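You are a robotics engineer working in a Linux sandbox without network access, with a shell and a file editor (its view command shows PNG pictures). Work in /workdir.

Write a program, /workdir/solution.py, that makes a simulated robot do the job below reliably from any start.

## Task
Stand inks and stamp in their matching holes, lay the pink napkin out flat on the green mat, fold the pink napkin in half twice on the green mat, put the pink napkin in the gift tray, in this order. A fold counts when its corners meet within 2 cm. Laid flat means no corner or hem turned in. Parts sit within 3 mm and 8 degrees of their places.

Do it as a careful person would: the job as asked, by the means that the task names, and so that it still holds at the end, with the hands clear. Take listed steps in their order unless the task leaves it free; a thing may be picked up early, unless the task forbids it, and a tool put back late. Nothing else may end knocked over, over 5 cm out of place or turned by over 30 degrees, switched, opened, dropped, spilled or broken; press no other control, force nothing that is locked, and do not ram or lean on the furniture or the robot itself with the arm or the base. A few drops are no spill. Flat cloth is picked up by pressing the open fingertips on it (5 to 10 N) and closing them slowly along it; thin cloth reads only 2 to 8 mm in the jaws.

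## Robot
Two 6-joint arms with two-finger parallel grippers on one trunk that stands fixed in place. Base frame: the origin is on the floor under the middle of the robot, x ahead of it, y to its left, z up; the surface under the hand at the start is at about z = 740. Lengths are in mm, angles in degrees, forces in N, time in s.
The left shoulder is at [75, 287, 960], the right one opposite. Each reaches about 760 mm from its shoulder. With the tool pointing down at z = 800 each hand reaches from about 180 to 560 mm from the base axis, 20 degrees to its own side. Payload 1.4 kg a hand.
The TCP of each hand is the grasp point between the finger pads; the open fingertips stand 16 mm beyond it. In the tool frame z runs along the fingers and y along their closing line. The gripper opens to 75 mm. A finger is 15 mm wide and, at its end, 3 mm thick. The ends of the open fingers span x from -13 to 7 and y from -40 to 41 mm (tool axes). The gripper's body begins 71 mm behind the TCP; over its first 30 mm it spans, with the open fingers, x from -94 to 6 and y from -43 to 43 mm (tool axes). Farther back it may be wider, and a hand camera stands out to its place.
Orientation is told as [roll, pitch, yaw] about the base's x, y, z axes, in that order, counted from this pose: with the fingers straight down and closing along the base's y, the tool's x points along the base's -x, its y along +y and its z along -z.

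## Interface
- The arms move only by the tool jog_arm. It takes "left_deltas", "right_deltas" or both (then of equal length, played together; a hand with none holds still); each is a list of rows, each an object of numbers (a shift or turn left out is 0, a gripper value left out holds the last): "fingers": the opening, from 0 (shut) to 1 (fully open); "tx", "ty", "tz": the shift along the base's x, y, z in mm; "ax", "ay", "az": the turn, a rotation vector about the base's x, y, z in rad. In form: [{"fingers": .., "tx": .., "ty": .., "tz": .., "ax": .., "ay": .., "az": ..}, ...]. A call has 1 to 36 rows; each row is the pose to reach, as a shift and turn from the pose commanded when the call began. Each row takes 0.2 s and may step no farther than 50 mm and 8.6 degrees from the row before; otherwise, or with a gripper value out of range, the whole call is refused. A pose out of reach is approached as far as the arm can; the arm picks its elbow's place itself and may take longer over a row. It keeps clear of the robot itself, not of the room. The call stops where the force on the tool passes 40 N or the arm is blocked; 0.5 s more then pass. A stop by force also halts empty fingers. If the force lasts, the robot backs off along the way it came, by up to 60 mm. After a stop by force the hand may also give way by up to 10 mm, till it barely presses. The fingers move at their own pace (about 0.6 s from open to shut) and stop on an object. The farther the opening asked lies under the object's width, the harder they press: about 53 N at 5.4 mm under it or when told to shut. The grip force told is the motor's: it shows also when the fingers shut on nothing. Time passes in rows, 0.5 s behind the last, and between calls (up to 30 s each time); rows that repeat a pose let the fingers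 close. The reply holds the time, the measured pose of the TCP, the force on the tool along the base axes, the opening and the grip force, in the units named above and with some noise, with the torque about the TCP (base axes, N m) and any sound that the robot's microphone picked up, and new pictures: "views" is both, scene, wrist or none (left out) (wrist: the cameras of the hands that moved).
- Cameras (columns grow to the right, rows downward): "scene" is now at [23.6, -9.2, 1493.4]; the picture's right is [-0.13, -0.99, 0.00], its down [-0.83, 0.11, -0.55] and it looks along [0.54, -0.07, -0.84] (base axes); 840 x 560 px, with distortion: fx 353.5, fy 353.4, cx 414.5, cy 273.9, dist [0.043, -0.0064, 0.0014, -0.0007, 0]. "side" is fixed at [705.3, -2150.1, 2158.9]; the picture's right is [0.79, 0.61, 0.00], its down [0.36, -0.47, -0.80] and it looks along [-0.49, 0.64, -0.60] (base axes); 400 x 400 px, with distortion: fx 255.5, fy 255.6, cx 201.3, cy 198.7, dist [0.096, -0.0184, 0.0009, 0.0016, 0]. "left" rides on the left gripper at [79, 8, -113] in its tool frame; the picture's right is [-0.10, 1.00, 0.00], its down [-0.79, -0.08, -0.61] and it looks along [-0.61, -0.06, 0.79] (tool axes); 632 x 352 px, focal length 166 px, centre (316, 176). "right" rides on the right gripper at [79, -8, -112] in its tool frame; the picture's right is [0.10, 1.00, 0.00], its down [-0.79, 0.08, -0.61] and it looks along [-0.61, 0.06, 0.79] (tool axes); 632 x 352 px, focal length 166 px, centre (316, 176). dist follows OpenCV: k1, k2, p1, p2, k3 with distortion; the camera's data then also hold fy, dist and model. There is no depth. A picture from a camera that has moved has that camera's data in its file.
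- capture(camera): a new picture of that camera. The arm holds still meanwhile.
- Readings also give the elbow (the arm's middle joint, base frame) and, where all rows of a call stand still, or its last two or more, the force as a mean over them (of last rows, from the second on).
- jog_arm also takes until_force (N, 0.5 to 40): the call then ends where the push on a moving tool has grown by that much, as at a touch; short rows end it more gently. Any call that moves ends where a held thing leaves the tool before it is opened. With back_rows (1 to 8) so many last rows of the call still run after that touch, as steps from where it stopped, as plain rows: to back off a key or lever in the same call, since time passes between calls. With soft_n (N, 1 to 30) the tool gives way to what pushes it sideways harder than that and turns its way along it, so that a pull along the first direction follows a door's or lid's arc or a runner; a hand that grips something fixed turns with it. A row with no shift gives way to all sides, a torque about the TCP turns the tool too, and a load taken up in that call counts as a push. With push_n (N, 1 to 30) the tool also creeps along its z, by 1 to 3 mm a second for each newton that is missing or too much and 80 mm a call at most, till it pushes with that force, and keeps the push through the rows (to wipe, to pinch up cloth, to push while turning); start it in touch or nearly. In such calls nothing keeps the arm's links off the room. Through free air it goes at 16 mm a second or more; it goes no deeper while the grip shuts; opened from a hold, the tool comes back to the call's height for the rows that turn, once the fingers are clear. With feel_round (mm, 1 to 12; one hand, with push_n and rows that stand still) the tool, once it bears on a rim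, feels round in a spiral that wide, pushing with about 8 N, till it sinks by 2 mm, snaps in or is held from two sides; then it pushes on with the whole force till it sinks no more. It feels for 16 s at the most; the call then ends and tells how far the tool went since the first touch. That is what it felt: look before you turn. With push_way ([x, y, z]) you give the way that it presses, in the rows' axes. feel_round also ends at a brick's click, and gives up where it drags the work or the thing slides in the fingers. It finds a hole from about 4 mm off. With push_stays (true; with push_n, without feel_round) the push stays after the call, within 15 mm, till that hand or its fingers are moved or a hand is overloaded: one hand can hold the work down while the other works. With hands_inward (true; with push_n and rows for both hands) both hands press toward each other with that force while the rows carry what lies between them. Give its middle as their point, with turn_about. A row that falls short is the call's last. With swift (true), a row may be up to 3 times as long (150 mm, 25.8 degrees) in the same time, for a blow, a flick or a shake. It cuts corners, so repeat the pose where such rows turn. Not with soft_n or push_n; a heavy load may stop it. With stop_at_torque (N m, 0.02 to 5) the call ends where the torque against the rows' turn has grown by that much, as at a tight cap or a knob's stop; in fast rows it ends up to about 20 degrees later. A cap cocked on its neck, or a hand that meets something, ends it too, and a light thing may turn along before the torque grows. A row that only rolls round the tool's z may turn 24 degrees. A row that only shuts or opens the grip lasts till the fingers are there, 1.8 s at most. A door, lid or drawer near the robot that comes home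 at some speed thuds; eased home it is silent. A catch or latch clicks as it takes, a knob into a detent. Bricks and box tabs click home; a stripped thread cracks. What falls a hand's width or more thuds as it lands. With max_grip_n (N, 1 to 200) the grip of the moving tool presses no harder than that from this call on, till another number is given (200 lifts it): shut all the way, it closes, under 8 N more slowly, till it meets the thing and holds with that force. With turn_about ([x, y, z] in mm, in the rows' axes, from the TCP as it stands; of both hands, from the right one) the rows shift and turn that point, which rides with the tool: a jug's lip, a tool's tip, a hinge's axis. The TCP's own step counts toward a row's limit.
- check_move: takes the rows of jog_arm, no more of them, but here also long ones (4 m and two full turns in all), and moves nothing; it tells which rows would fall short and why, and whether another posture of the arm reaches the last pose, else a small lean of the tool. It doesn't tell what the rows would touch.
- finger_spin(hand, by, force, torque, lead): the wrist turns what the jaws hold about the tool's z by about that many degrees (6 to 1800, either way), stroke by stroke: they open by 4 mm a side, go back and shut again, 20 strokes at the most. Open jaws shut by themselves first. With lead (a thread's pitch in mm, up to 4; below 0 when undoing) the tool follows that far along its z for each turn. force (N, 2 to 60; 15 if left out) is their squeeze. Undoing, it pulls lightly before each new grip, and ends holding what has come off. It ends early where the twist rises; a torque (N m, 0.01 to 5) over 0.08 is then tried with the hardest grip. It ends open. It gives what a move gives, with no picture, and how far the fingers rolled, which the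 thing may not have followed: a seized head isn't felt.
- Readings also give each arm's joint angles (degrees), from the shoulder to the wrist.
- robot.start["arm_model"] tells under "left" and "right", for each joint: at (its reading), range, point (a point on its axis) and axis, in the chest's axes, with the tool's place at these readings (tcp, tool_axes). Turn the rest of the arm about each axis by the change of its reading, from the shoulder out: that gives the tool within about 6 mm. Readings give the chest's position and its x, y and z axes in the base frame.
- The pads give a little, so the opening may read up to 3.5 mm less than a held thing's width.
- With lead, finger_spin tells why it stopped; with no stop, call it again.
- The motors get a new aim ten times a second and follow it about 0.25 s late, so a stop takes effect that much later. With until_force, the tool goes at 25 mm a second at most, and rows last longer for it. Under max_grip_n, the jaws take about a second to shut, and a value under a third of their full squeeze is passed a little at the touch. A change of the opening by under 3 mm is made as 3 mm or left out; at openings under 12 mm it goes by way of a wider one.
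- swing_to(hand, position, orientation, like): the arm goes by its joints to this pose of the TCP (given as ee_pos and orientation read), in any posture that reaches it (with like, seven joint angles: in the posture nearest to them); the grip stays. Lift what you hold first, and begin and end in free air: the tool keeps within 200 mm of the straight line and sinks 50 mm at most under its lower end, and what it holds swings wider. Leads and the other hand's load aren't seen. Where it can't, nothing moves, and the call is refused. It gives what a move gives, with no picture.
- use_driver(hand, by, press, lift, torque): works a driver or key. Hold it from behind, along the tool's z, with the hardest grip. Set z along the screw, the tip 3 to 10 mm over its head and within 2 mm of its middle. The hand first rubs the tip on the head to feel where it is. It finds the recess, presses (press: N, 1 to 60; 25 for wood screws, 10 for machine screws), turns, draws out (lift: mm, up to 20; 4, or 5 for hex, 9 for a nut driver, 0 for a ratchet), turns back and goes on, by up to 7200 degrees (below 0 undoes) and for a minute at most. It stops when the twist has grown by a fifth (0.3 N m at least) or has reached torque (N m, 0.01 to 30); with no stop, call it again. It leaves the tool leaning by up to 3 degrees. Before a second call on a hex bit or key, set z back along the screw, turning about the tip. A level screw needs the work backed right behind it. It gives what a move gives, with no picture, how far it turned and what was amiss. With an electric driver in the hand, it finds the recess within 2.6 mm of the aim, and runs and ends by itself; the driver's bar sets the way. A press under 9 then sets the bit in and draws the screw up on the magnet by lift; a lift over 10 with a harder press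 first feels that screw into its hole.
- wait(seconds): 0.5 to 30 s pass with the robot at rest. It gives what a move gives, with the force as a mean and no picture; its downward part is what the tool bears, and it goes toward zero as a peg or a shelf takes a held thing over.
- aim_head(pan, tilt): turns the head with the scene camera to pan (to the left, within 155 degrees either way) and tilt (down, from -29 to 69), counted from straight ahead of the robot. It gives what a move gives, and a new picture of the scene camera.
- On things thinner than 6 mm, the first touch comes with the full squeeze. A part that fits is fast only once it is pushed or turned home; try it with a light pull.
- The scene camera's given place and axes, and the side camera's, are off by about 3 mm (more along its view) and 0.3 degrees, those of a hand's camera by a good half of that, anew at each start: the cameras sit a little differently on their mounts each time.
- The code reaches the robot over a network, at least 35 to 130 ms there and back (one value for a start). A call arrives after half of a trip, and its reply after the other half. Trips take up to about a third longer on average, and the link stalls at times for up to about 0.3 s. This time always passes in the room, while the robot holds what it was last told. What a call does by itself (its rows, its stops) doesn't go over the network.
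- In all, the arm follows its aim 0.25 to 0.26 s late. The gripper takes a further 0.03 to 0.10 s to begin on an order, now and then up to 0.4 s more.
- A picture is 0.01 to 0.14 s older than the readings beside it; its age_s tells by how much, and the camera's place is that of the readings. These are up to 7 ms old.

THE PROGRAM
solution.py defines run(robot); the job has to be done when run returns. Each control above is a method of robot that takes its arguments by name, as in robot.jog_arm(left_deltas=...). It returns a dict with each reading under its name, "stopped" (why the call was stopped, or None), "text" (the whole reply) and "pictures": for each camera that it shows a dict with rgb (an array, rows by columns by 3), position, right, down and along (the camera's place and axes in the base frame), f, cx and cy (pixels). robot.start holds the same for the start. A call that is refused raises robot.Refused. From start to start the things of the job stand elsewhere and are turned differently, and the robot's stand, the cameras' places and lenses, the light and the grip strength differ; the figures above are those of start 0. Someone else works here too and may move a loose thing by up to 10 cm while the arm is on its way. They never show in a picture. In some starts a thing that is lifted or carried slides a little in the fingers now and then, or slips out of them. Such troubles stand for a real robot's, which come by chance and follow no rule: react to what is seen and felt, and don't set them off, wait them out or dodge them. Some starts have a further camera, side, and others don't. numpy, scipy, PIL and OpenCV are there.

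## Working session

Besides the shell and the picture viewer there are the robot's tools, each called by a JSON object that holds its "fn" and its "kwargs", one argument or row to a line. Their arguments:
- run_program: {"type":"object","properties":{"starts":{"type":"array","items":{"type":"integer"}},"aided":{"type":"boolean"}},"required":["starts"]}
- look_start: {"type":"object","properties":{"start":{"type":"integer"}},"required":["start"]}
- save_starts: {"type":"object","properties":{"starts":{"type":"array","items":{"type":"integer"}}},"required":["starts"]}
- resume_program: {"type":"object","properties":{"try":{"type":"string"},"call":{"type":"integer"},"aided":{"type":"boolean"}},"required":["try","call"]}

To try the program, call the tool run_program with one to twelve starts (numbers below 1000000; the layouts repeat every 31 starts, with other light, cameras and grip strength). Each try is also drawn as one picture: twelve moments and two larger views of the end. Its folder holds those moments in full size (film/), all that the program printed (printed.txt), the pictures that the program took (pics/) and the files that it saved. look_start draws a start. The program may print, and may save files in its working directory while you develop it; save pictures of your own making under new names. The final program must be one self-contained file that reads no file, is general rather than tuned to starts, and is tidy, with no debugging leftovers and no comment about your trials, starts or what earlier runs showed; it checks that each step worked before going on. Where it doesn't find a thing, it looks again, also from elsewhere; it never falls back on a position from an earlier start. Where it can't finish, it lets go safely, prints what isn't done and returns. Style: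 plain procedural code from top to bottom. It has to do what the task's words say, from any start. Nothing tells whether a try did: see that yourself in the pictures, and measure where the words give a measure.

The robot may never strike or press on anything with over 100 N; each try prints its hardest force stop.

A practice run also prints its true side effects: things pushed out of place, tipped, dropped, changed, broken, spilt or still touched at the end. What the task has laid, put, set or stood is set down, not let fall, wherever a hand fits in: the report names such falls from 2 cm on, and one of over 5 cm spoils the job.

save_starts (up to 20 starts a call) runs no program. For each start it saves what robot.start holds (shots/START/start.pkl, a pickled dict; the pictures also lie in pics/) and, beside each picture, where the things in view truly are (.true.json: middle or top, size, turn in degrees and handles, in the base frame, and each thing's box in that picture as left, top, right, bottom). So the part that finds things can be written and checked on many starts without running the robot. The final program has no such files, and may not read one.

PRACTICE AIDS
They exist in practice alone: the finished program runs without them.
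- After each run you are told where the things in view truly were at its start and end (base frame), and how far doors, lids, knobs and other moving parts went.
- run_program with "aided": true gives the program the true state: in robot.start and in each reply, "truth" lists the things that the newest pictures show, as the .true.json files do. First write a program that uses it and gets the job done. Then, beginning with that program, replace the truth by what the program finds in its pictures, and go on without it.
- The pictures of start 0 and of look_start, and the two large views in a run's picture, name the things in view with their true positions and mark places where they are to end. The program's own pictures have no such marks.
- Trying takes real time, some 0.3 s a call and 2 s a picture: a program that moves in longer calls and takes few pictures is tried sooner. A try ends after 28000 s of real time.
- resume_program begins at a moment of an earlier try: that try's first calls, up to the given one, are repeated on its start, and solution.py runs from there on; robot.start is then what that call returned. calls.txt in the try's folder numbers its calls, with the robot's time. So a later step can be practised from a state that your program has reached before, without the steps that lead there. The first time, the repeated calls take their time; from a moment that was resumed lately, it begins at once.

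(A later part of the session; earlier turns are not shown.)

```bash
cd /workdir/dev; wc -l p*.py; cat p4_cloth.py
```

```text
   592 p1_base.py
   183 p2_see.py
   481 p3_parts.py
   584 p4_cloth.py
   161 p5_fold.py
   195 p6_tray.py
    49 p7_main.py
    18 pk.py
    22 plan.py
  2285 total


# ---------------------------------------------------------------- seeing the napkin

NAPKIN = 312.0
CLOTH_Z = 744.0
SHUT_HAND = hand_points(10)


def resampled(line, spacing=2.0):
    closed = np.vstack([line, line[:1]])
    run = np.r_[0, np.cumsum(np.linalg.norm(np.diff(closed, axis=0), axis=1))]
    return np.stack([np.interp(np.arange(0, run[-1], spacing), run, closed[:, k]) for k in (0, 1)], 1)


def napkin_outline(pic, mat, z=CLOTH_Z):
    """The napkin's outline at a height, anticlockwise with a point every 2 mm, or None."""
    low = mat[:2] + [-300, -640]
    cells = low + 2.0 * np.moveaxis(np.indices((350, 600)), 0, -1)
    pixels = project(pic, np.dstack([cells, np.full(cells.shape[:2], z)]))
    mask = ((sample(likeness(pic, 'pink'), pixels) > 0.5) & in_picture(pic, pixels)).astype(np.uint8)
    mask = cv2.morphologyEx(cv2.morphologyEx(mask, cv2.MORPH_CLOSE, square(3)), cv2.MORPH_OPEN, square(3))
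    line = max(cv2.findContours(mask, cv2.RETR_EXTERNAL, cv2.CHAIN_APPROX_NONE)[0], key=cv2.contourArea, default=None)
    if line is None or cv2.contourArea(line) < 1000:
        return None
    line = low + 2.0 * line[:, 0, ::-1]
    line = resampled(gaussian_filter1d(line, 1.5, axis=0, mode='wrap')[::1 if area(line) > 0 else -1])
    outward = unit(np.roll(line, -2, 0) - np.roll(line, 2, 0))[:, ::-1] * [1, -1]
    offsets = np.arange(-7, 7.1, 1.0)
    scans = line[:, None] + outward[:, None] * offsets[:, None]
    colours = sample(smooth(pic, 0.7) / pic['white'], project(pic, np.dstack([scans, np.full(scans.shape[:2], z)])))
    pinkness = colours @ [1, -2, 1]
    fall = pinkness[:, :-4] - pinkness[:, 4:]
    weights = np.maximum(fall - 0.6 * fall.max(1, keepdims=True), 0) + 1e-9
    shifts = gaussian_filter1d(weights @ offsets[2:-2] / weights.sum(1), 1.5, mode='wrap')
    return resampled(line + outward * shifts[:, None])


def area(line):
    return cv2.contourArea(np.float32(line), True)


def depth_in(line, points):
    """How far points lie inside an outline."""
    line = np.float32(line[::2])
    return np.array([cv2.pointPolygonTest(line, (float(x), float(y)), True) for x, y in points[:, :2]])


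def corner_at(line, index):
    """The corner near a point of the outline: its tip, its angle, its two edges' ways and how far they run straight."""
    line = np.roll(line, -index, 0)
    ways, middles, runs = [], [], []
    for edge in (line, line[::-1]):
        middle = edge[4:22].mean(0)
        way = np.linalg.svd(edge[4:22] - middle)[2][0]
        way *= np.sign(way @ (middle - line[0]))
        run = 22
        while run < min(170, len(edge) // 2):
            chord = unit(edge[run] - edge[4])
            if np.abs((edge[4:run] - edge[4]) @ [chord[1], -chord[0]]).max() > 4:
                break
            run += 1
        ways, middles, runs = ways + [way], middles + [middle], runs + [2.0 * run]
    angle = (heading(ways[1]) - heading(ways[0])) % 360
    tip = line[0]
    if 50 < angle < 130:
        tip = middles[0] + ways[0] * np.linalg.solve(np.c_[ways[0], -ways[1]], middles[1] - middles[0])[0]
    return {'tip': tip, 'angle': angle, 'ways': ways, 'runs': runs, 'blunt': np.linalg.norm(line - tip, axis=1).min(),
            'index': index}


def corners_of(line):
    """All corners that stick out of the outline."""
    ahead, behind = unit(np.roll(line, -12, 0) - line), unit(line - np.roll(line, 12, 0))
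    turn = np.degrees(np.arctan2(behind[:, 0] * ahead[:, 1] - behind[:, 1] * ahead[:, 0], (ahead * behind).sum(1)))
    peaks = np.flatnonzero((turn == maximum_filter1d(turn, 21, mode='wrap')) & (turn > min(35, turn.max() - 1)))
    return [corner_at(line, index) for index in peaks]


def doubt(corner):
    """How unlike a flat corner of the napkin a corner of its outline is."""
    return abs(corner['angle'] - 90) + 3 * max(corner['blunt'] - 3, 0) + sum(max(90 - run, 0) for run in corner['runs']) / 4


def edge_doubt(line, first, second):
    """How unlike an edge of the napkin the outline is from one of its corners to another."""
    stretch = np.roll(line, -first['index'], 0)[:(second['index'] - first['index']) % len(line)]
    chord, surplus = second['tip'] - first['tip'], 2.0 * len(stretch) - 305
    bulge = np.ptp((stretch - first['tip']) @ unit([chord[1], -chord[0]]))
    return (doubt(first) + doubt(second) + bulge) / 2 + max(surplus, -0.3 * surplus) + max(np.linalg.norm(chord) - 315, 0)


def four_corners(line):
    """Where the four straight sides that fit an outline meet, anticlockwise from the far right."""
    box = cv2.boxPoints(cv2.minAreaRect(np.float32(line))).astype(float)
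    box = box[np.argsort([(heading(corner - box.mean(0)) + 90) % 360 for corner in box])]
    sides = []
    for start, end in zip(box, np.roll(box, -1, 0)):
        along, inward = to_frame(np.r_[start, np.radians(heading(end - start))], line).T
        size, breadth = np.linalg.norm(end - start), inward.max()
        near = line[(np.abs(along - size / 2) < 0.38 * size) & (inward < breadth / 4)]
        sides.append(cv2.fitLine(np.float32(near if len(near) > 5 else [start, end]), cv2.DIST_HUBER, 2, 0.01, 0.01).reshape(2, 2))
    return np.array([b + v * np.linalg.solve(np.c_[u, -v], b - a)[1] for (u, a), (v, b) in zip(np.roll(sides, 1, 0), sides)])


def frame_of(corners):
    ahead = unit(corners[0] + corners[1] - corners[2] - corners[3])
    left = unit(corners[1] + corners[2] - corners[0] - corners[3])
    return np.r_[corners.mean(0), np.radians(heading(ahead + [left[1], -left[0]]))]


def roughness(line):
    """By how many mm the worst corner, hem or side of an outline falls short of the flat napkin's."""
    corners = four_corners(line)
    dent = depth_in(resampled(corners), line).max()
    blunt = np.linalg.norm(line[:, None] - corners, axis=2).min(0).max()
    notch = depth_in(resampled(cv2.convexHull(np.float32(line))[:, 0]), line).max()
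    short = NAPKIN - np.linalg.norm(corners - np.roll(corners, 1, 0), axis=1).min()
    return max(dent, 0.7 * blunt, notch, 0.7 * short, NAPKIN - area(line) / NAPKIN)


def look_at_napkin(S, sides=tuple(SIDES), z=CLOTH_Z):
    """Takes these hands out of the way and gives the napkin's outline."""
    withdraw(S, sides)
    pic = head_picture(S)
    line = napkin_outline(pic, S['mat'], z)
    keep(S, dict(pic, line=line), S.get('tag', ''))  #DEV
    naplog(S.get('tag', ''))  #DEV
    if line is None:
        raise Trouble('the napkin is not in view')
    return line


# ---------------------------------------------------------------- handling the napkin

def stance(S, side, xy, yaw, opening):
    """The cost and the lean with which a hand that faces yaw can press its fingertips on the table at a point."""
    points, best = hand_points(opening), (np.inf, None)
    for lean in sorted(range(-15, 55, 3), key=lambda lean: abs(lean - 4)):
        cost = abs(lean - 4) / 3
        if cost < best[0]:
            low, high = (tips_at(at(xy, MAT_Z + z), tool(yaw, lean)) for z in (-14, 60))
            spare = min(margin(S, side, *low), margin(S, side, *high))
            if spare > 3:
                gap = min(room(S, side, low, points), room(S, side, high, points))
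                best = min(best, (cost + 0.6 * max(12 - spare, 0) + max(8 - gap, 0) + 20 * max(-gap, 0), lean),
                           key=lambda entry: entry[0])
    return best


def bite_near(S, side, line, target, yaw=None, opening=34.0, inset=13.0):
    """The best (cost, point, yaw, lean) for pinching near a target with both fingertips on the napkin."""
    yaw = heading(target - arm_base(side)) if yaw is None else yaw
    spots = target + grid(np.arange(-57, 58, 3), np.arange(-57, 58, 3))
    spots = spots[depth_in(line, spots) > inset]
    best = (np.inf, None, None, None)
    for turn in sorted(range(-90, 91, 15), key=abs):
        if abs(turn) / 10 < best[0]:
            half = toward(yaw + turn + 90) * opening / 2
            good = spots[np.minimum(depth_in(line, spots + half), depth_in(line, spots - half)) > inset]
            if len(good):
                spot = good[np.linalg.norm(good - target, axis=1).argmin()]
                effort, lean = stance(S, side, spot, yaw + turn, opening)
                cost = effort + abs(turn) / 10 + max(np.linalg.norm(spot - target) - 36, 0) / 2
                best = min(best, (cost, spot, yaw + turn, lean), key=lambda entry: entry[0])
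    return best


def crowding(S, poses):
    gap = apart(S, poses)
    return max(15 - gap, 0) / 2 + 5 * max(3 - gap, 0)


def abreast(first, second):
    """The frame that has these points on its y axis, the first one to the left, and half their distance."""
    return np.r_[(first + second) / 2, np.radians(wrap(heading(first - second) - 90))], np.linalg.norm(first - second) / 2


def pressing(S, side, pose, force):
    """The pose to aim at so that the fingertips press straight down with a force where this pose puts them."""
    q = joints_for(S, side, *pose)
    heights = [p[2] + TIP * R[2, 2] for p, R in (forward(side, q + change) for change in 1e-3 * np.eye(7, 6))]
    return true_pose(side, S['model'][side], q - force * (np.array(heights[:6]) - heights[6]) / STIFFNESS)


def over(bites, height):
    """The poses that have the fingertips at a height over the mat at each (point, yaw, lean[, roll])."""
    return {side: tips_at(at(xy, MAT_Z + height), tool(*angles)) for side, (xy, *angles) in bites.items()}


def come_down(S, bites, opening, height=10.0):
    """Brings the open fingertips to just above the cloth, two hands from their own sides.  False if they did not get there."""
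    for side, (p, R) in over(bites, 70).items():
        if np.linalg.norm(p - S['aim'][side][0]) > 70:
            near = len(bites) == 2 and apart(S, over(bites, 70)) < 90
            if not travel(S, side, (p + near * np.array([-25, 80 * SIDES[side], 0]), R), fingers={side: opening}):
                return False
    way = {side: [over(bites, z)[side] for z in (55, 35)] for side in bites}
    if not (move(S, way, hold=1, fingers=dict.fromkeys(bites, opening)) and move(S, over(bites, height), step=15, hold=1)):
        return False
    settle(S, bites, 2, 3)
    return True


def press(S, bites, force):
    return move(S, {side: [pose, pressing(S, side, pose, force)] for side, pose in over(bites, 0).items()}, step=10, hold=2)


def press_at(S, bites, force):
    """Presses the open fingertips on the cloth, and sets them down anew where they have come to stand amiss."""
    aims = dict(bites)
    for count in range(4):
        while not press(S, aims, force) and force > 12:
            force *= 0.85
        misses = {side: tips(S, side) - xy for side, (xy, *_) in bites.items()}
        amiss = [side for side in bites if (np.abs(to_frame(np.r_[0, 0, np.radians(bites[side][1])], misses[side])) > [4.5, 2.2]).any()]
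        S['misses'] = (S['misses'] if count else []) + [[to_frame(np.r_[0, 0, np.radians(bites[side][1])], misses[side]).round().astype(int).tolist() for side in bites]]  #DEV
        if not amiss or count == 3:
            return
        move(S, over(aims, 9), step=10, hold=1)
        aims.update({side: (aims[side][0] - 0.7 * misses[side], *aims[side][1:]) for side in amiss})
        move(S, over(aims, 9), hold=1)


def pinch_once(S, bites, opening, force):
    if not come_down(S, bites, opening):
        return
    press_at(S, bites, force)
    for _ in range(10):
        rows = round(max(width(S, side) for side in bites) / 5) + 1
        steps = {side: np.linspace(width(S, side), 0, rows + 1)[1:] for side in bites}
        if grip(S, {side: np.where(step < 4, 0, step) for side, step in steps.items()}, rows=rows):
            break
        press(S, bites, force)
    move(S, {side: [pose, over(bites, 28)[side]] for side, pose in over(bites, 4).items()}, step=12, hold=1)
    say('pinch', opening, force, [(side[0], np.r_[tuple(b)].round().astype(int).tolist()) for side, b in bites.items()], S['misses'], [width(S, side) for side in bites])  #DEV


def pinch(S, bites, opening, force, middle=None):
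    """Presses the open fingertips on the cloth at each (point, yaw, lean), shuts them and lifts a little.

    A hand that comes up empty tries again wider and harder, and a little nearer to the middle if that is given.
    """
    pinch_once(S, bites, opening, force)
    again = {side: (xy if middle is None else xy + 9 * unit(middle - xy), *angles)
             for side, (xy, *angles) in bites.items() if not holds_cloth(S, side)}
    if again:
        pinch_once(S, again, min(opening + 10, 74), force + 4)
    return all(holds_cloth(S, side) for side in bites)


def holds_cloth(S, side):
    return 0.9 < width(S, side) < 22


def tips(S, side):
    p, R = hand(S, side)
    return (p + TIP * R[:, 2])[:2]


def aloft(S, side, xy, z, yaw=None):
    """The pose with the fingertips at a point, or as near to it as the arm reaches."""
    xy = np.array(xy[:2], float)
    while not (found := reaching(S, side, at(xy, z), yaw, np.interp(xy[0], (270, 310), (-8, 2)), 6)):
        xy -= 5 * unit(xy - arm_base(side) - 450 * unit(xy - arm_base(side)))
    return tips_at(at(xy, z), tool(*found))


def frames_round(S, turns):
    return grid(np.arange(230, 720, 5), S['mat'][1] + np.arange(-420, 150, 5), np.radians(turns))


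def in_frames(frames, points):
    """The same points laid out in each of many frames."""
    c, s = np.cos(frames[:, 2:]), np.sin(frames[:, 2:])
    u, v = np.array(points, float).T
    return np.dstack([frames[:, :1] + c * u - s * v, frames[:, 1:2] + s * u + c * v])


def oblong(back, front, half):
    return np.array([(back, -half), (front, -half), (front, half), (back, half)], float)


def frame_costs(S, frames, footprint, reaches, on_mat=0.0, extra=0.0):
    """For each frame, how badly a footprint keeps clear of the tray and these (side, point, limit) are in reach."""
    covered = in_frames(frames, resampled(np.array(footprint, float), 25))
    gaps = off_tray(S, covered)
    cost = extra + 2 * np.maximum(S['mat'][:2] + [-205, -420] - covered, 0).max((1, 2))
    cost += on_mat * np.maximum(np.abs(to_frame(S['mat'], in_frames(frames, footprint))) - MAT_SIZE / 2 + 25, 0).max(1).sum(1)
    cost += 0.3 * np.maximum(25 - gaps.min(1), 0) ** 2 + 40 * (gaps < 1).sum(1)
    for side, point, limit in reaches:
        point = in_frames(frames, [point])[:, 0]
        far = np.linalg.norm(point - arm_base(side), axis=1)
        cost += np.maximum(far - limit, 0) ** 2 / 100 + np.maximum(260 - far, 0) + np.maximum(265 - point[:, 0], 0)
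    return cost


def best_frame(S, frames, *wishes):
    return frames[frame_costs(S, frames, *wishes).argmin()]


def lift(S, goals, length):
    """Takes the hands that hold the napkin up to these poses; two hands turn about their middle."""
    def spread_of(poses):
        spots = np.array([p + TIP * R[:, 2] for p, R in poses])[:, :2]
< truncated lines 317-328 >
...aths.items()}, step=32, hold=1)


def lay(S, frame, length, holds, slack=0.0):
    """Lifts the held napkin clear and lays it down so that it trails from the frame's origin along its x.

    holds gives each hand's (y in the frame, yaw).  Two hands part by up to slack more, till the napkin is taut.
    """
    def point(side, ahead):
        return from_frame(frame, [ahead, holds[side][0] + np.sign(holds[side][0]) * wider], 0)[:2]

    def stage(ahead, z):
        return {side: aloft(S, side, point(side, ahead), z, yaw) for side, (_, yaw) in holds.items()}

    top, run, wider = MAT_Z + length + 12, length + 90, 0.0
    while run > length and not all(point(side, run)[0] > max(250, S['mat'][0] - 200)
                                   and reaching(S, side, at(point(side, run), top), yaw, 2, 6)
                                   for side, (_, yaw) in holds.items()):
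        run -= 5
    middle = 0.55 * run
    if not lift(S, stage(middle, top + 20), length):
        return False
    settle(S, holds, 4, 1)
    for _ in range(int(slack / 8)):
        wider += 8
        move(S, stage(middle, top + 20), hold=1)
        settle(S, holds, 4, 1)
        lack = abs(holds['left'][0]) + wider - abreast(tips(S, 'left'), tips(S, 'right'))[1]
        if lack > 7:
            wider -= lack + 5
            break
    move(S, stage(run, top), step=26, hold=3)
    naplog('up run %d wider %d' % (run, wider))  #DEV
    late = 0.6 * (run - length)
    stages = [stage(late + (run - late) * share, MAT_Z + 24 + (top - MAT_Z - 24) * share) for share in (0.8, 0.6, 0.4, 0.2, 0)]
    return (move(S, {side: [poses[side] for poses in stages + [stage(0, MAT_Z + 16)]] for side in holds}, step=26, hold=1)
            and all(holds_cloth(S, side) for side in holds))


def release(S, sides=tuple(SIDES), opening=40.0, height=6.0):
    """Lets go of the napkin on the table.  What still hangs from a hand is first brought down over the mat."""
    def heights(z):
        return {side: (at(S['aim'][side][0], z - TIP * S['aim'][side][1][2, 2]), S['aim'][side][1]) for side in sides}

    empty = [side for side in sides if width(S, side) > 22]
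    withdraw(S, empty)
    sides = [side for side in sides if side not in empty]
    if any(hand(S, side)[0][2] > MAT_Z + 75 for side in sides):
        spots = {side: S['mat'][:2] + [-30, -80 + 100 * SIDES[side] * (len(sides) - 1)] for side in sides}
        move(S, {side: [aloft(S, side, spot, z) for z in (max(S['aim'][side][0][2], 900), 800)] for side, spot in spots.items()}, step=28)
    if sides:
        move(S, heights(MAT_Z + height), step=14, hold=1)
        grip(S, dict.fromkeys(sides, opening))
        move(S, heights(MAT_Z + 70), step=22)


# ---------------------------------------------------------------- laying the napkin out flat

def flat_place(S, way):
    """The frame for the flat napkin, toward the mat's far (1) or near (-1) edge."""
    frames = grid([S['mat'][0] + 24 * way], S['mat'][1] + np.arange(-130, 60, 4), np.radians([-6, -3, 0, 3, 6]))
    return best_frame(S, frames, oblong(-157, 157, 157), [(side, (0, 135 * sign), 450) for side, sign in SIDES.items()],
                      4.0, 200 * np.abs(frames[:, 2]))


def lay_out(S, way, half, twists, slack):
    """Lays the napkin from both hands on the mat, trailing away from the robot (way 1) or toward it, and lets go."""
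    place = flat_place(S, -way)
    origin = from_frame(place, [way * (14 - NAPKIN / 2), 0], 0)
    frame = np.r_[np.clip(origin[0], 270, 660), origin[1], place[2] + np.radians(90 - 90 * way)]
    holds = {side: (sign * way * half, np.degrees(place[2]) + twists[side]) for side, sign in SIDES.items()}
    say('lay out', way, frame, round(half), twists, slack)  #DEV
    if lay(S, frame, NAPKIN - 14, holds, slack):
        S['let go at'] = [tips(S, side) for side in SIDES]
        half = abreast(*S['let go at'])[1]

        def poses(out, z, force=0):
            spots = {side: from_frame(frame, [0, sign * way * (half + out)], 0) for side, sign in SIDES.items()}
            return {side: pressing(S, side, aloft(S, side, spots[side], MAT_Z + z, holds[side][1]), force) for side in SIDES}

        move(S, poses(-4, 0, 2), step=8, hold=1)
        move(S, poses(20, 0, 2), step=4.4, fingers=dict.fromkeys(SIDES, np.linspace(0, 38, 7)[1:]), hold=2)
        move(S, poses(20, 60), step=20)


def trail_from_corner(S, line, loose):
    """Lays the napkin along its diagonal from a corner in the right hand.  Gives the outline, or None."""
    options = [(doubt(corner) / 2, corner['tip']) for corner in corners_of(line)] + [(-30, tip) for tip in loose]
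    for count in range(2):
        bites = [(cost + 15 * S['dice'].random(), bite_near(S, 'right', line, target))
                 for cost, target in sorted(options, key=lambda option: option[0])[:5]]
        cost, (effort, *bite) = min(bites, key=lambda entry: entry[0] + entry[1][0])
        frame = best_frame(S, frames_round(S, np.arange(40, 101, 10)), [(0, 0), (260, -130), (430, 0), (260, 150)],
                           [('right', (0, 0), 350), ('right', (490, 0), 590), ('left', (270, -60), 500)])
        if not (effort < np.inf and pinch(S, {'right': bite}, 34, 6, line.mean(0)) and lay(S, frame, 400, {'right': (0, None)})):
            return None
        S['tag'] = 'kite'  #DEV
        line = look_at_napkin(S, ['left'])
        far = np.linalg.norm(line - tips(S, 'right'), axis=1)
        say('kite', frame, far.max())  #DEV
        if far.max() > 330 or count:
            return line
        release(S)
        options = [(0, line[far.argmax()])]


def open_out(S, line, loose):
    """Trails the napkin from one corner, takes what looks like the next one in the left hand, and lays it from both."""
    line = trail_from_corner(S, line, loose)
    if line is None or not holds_cloth(S, 'right'):
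        return
    held, options = tips(S, 'right'), []
    axis = np.r_[held, np.radians(heading(line[np.linalg.norm(line - held, axis=1).argmax()] - held))]
    for corner in corners_of(line):
        ahead, aside = to_frame(axis, line[corner['index']])
        if ahead > 100 and abs(aside) > 25:
            cost, *bite = bite_near(S, 'left', line, corner['tip'])
            if cost < np.inf:
                cost += max(crowding(S, {'left': over({'left': bite}, z)['left'], 'right': S['aim']['right']}) for z in (0, 70))
                cost += abs(np.hypot(ahead, aside) - 285) / 2 + doubt(corner) / 4 - min(abs(aside), 100) / 4
                options.append((cost, bite))
            say('shoulder', line[corner['index']], round(ahead), round(aside), round(corner['angle']), round(min(cost, 999)))  #DEV
    cost, bite = min(options, key=lambda option: option[0], default=(np.inf, None))
    if cost < 100 and pinch(S, {'left': bite}, 34, 6, line.mean(0)):
        half = np.clip(abreast(tips(S, 'left'), held)[1] - 10, 95, 125)
        lay_out(S, -1, half, dict.fromkeys(SIDES, 0), 70)


def edge_bites(S, line, most):
    """Bites for both hands at the two corners that are likeliest to be neighbours, or None if that costs too much."""
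    pairs, best = [], (most, None)
    for first, second in itertools.permutations(corners_of(line), 2):
        ends = [first['tip'], second['tip']]
        if np.linalg.norm(ends[0] - ends[1]) > 225:
            again = all(any(np.linalg.norm(end - spot) < 80 for spot in S['let go at']) for end in ends)
            pairs.append((edge_doubt(line, first, second) + 22 * again + 8 * S['dice'].random(), ends))
    for cost, ends in sorted(pairs, key=lambda pair: pair[0]):
        for corners in (ends, ends[::-1]):
            yaw = np.degrees(abreast(*corners)[0][2])
            if abs(yaw) < 105 and cost + abs(yaw) / 8 < best[0]:
                found = {side: bite_near(S, side, line, corner, yaw) for side, corner in zip(SIDES, corners)}
                total = cost + abs(yaw) / 8 + found['left'][0] + found['right'][0]
                if total < best[0]:
                    bites = {side: found[side][1:] for side in SIDES}
                    best = min(best, (total + max(crowding(S, over(bites, z)) for z in (0, 70)), bites), key=lambda entry: entry[0])
    say('edge', round(best[0]), [round(pair[0]) for pair in sorted(pairs, key=lambda pair: pair[0])[:4]], best[1] and [(int(np.linalg.norm(corners_true(S) - b[0], axis=1).argmin()), round(np.linalg.norm(corners_true(S) - b[0], axis=1).min())) for b in best[1].values()])  #DEV
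    return best[1]


def spread(S, line, opened, way=1):
    """Takes the napkin by two corners and lays it out on the mat, turned over if way is -1.  False if none are found."""
    bites = edge_bites(S, line, 200 if opened else 95)
    if bites and pinch(S, bites, 34, 8, line.mean(0)):
        start, half = abreast(tips(S, 'left'), tips(S, 'right'))
        twists = {side: wrap(bites[side][1] - np.degrees(start[2])) for side in SIDES}
        taut = opened and half > 115
        lay_out(S, way * np.sign(to_frame(start, line.mean(0))[0]), half if taut else max(half - 8, 95), twists, 0 if taut else 50)
    return bool(bites)


def lift_off(S):
    poses = {side: hand(S, side) for side in SIDES}
    move(S, {side: [(p + UP * 3, R), (p + UP * 50, R)] for side, (p, R) in poses.items()}, step=18)


def pull_smooth(S, line):
    """Presses on the two leading corners and slides the napkin along the mat, which draws it smooth."""
    corners = four_corners(line)
    now = frame_of(corners)
    way = 1 if now[0] < S['mat'][0] else -1
    goal = flat_place(S, way)
    bites, ends = {}, {}
    for side, sign in SIDES.items():
        spot = to_frame(now, corners[{(1, -1): 0, (1, 1): 1, (-1, 1): 2, (-1, -1): 3}[way, sign]]) - [way * 30, sign * 38]
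        start, end = from_frame(now, spot, 0)[:2], from_frame(goal, spot + [0, sign * 8], 0)[:2]
        options = []
        for yaw in -sign * np.array([0, 25, 50, 75]):
            (cost, lean), (later, leaned) = stance(S, side, start, yaw, 24), stance(S, side, end, yaw, 24)
            options.append((cost + later + abs(yaw) / 10, yaw, lean, leaned))
        cost, yaw, lean, leaned = min(options, key=lambda option: option[0])
        if cost > 100:
            return False
        bites[side], ends[side] = (start, yaw, lean), (end, yaw, leaned)
    say('pull', way, now, goal, bites)  #DEV
    if come_down(S, bites, 24) and press(S, bites, 4):
        move(S, {side: pressing(S, side, pose, 4) for side, pose in over(ends, 0).items()}, step=8, hold=2)
        say('pulled', [np.r_[tips(S, side) - ends[side][0], S['reply'][side + '_force'][2]] for side in SIDES])  #DEV
    lift_off(S)
    return True


def turned_in(S, line):
    """The start and end of a stroke that turns out the corner or hem where the outline falls shortest of a square."""
    def errors(frame):
        outside = np.abs(to_frame(frame, line[::3])).max(1) - NAPKIN / 2 - 2
        return np.r_[softened(outside, 3), 0.5 * np.maximum(outside - 3, 0)]

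    guess = frame_of(four_corners(line)) + np.r_[S['dice'].normal(0, 8, 2), 0]
    frame = least_squares(errors, guess, x_scale=[1, 1, 0.01]).x
    rim = from_frame(frame, resampled(oblong(-158, 158, 158), 4), 0)[:, :2]
    target = rim[depth_in(line, rim).argmin()]
    gap = target - line[np.linalg.norm(line - target, axis=1).argmin()]
    way = unit(unit(gap) + unit(target - frame[:2]))
    return target - way * (2 * np.linalg.norm(gap) + 12), target + way * 25


def stroke(S, line):
    """Holds the napkin down with one hand while the shut fingers of the other stroke out what is turned in on top."""
    start, end = turned_in(S, line)
    way, best = heading(end - start), (80,)
    behind = start - np.outer(np.arange(110, 400, 30), toward(way))
    for side, other in (('left', 'right'), ('right', 'left')):
        slants = [(way + turn, lean, -np.sign(turn) * tilt) for turn, lean, tilt in grid([-90, 90], range(-12, 49, 6), range(-10, 31, 10))]
        slants = [(sum(strain(S, side, tips_at(at(xy, MAT_Z), tool(*slant)), SHUT_HAND) for xy in (start, end))
                   + slant[2] * np.sign(slant[0] - way) / 3 + abs(slant[1]) / 4, slant) for slant in slants]
        for spot in behind[depth_in(line, behind) > 20]:
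            yaw = heading(spot - arm_base(other))
            effort, lean = stance(S, other, spot, yaw, 10)
            effort += np.linalg.norm(spot - start) / 30
            for cost, slant in sorted(slants)[:12]:
                if cost + effort < best[0]:
                    bites = {side: (start, *slant), other: (spot, yaw, lean)}
                    cost += effort + 2 * max(crowding(S, over(bites, z)) for z in (0, 70))
                    best = min(best, (cost, side, other, bites), key=lambda entry: entry[0])
    say('stroke', start, end, best, 'depth', depth_in(line, corners_true(S)).round())  #DEV
    if len(best) > 1:
        _, side, other, bites = best
        first, last = [pressing(S, side, tips_at(at(xy, MAT_Z + 2), tool(*bites[side][1:])), 2) for xy in (start, end)]
        if come_down(S, bites, 0) and press(S, {other: bites[other]}, 10) and move(S, {side: first}, step=8, hold=2):
            move(S, {side: last}, step=8, hold=2)
        lift_off(S)


def lay_flat(S, loose=()):
    """Works on the napkin till it lies flat on the mat.  Gives its outline and the plan for the first fold.

    loose lists places where the napkin's own corners are known to lie.
    """
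    done = []
    for count in range(70):
        line = look_at_napkin(S)
        fill = area(line) / NAPKIN ** 2
        rough = roughness(line) if fill > 0.8 else np.inf
        pulls = len(list(itertools.takewhile('pull'.__eq__, done[::-1])))
        say('RESULT', S.get('tag'), flat_errors(S), 'area %.3f rough %.1f' % (fill, rough), 'depth', depth_in(line, corners_true(S)).round())  #DEV
        if rough < min(6.5 + pulls + count / 20, 9.5) + max(count - 30, 0) / 5 and off_rim(S['mat'], line).max() < 0:
            plan = plan_first_fold(S, line)
            if plan[0] < 200 + 10 * count:
                return line, plan
        smoothable = rough < 11 and pulls < 3 or rough < 26 and done[-1:] in (['spread'], ['hang'])
        if smoothable and np.linalg.norm(line.mean(0) - flat_place(S, 0)[:2]) < 90 and pull_smooth(S, line):
            done.append('pull')
        elif fill > 0.8 and done.count('spread') > 1 and done[-1] != 'stroke' and done.count('stroke') < 8:
            if done.count('stroke') > 2 * done.count('flip') + 1:
                spread(S, line, True, -1)
                done.append('flip')
            else:
                stroke(S, line)
                done.append('stroke')
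                S['let go at'] = []
        elif fill > 0.45 and done.count('hang') < 3 and done.count('spread') < 10 and spread(S, line, fill > 0.8):
            done.append('spread' if fill > 0.8 else 'hang')
        else:
            open_out(S, line, loose)
            done, loose = [], ()
        S['tag'] = (done or ['open'])[-1]  #DEV
        release(S)
    raise Trouble('the napkin does not come to lie flat')
```

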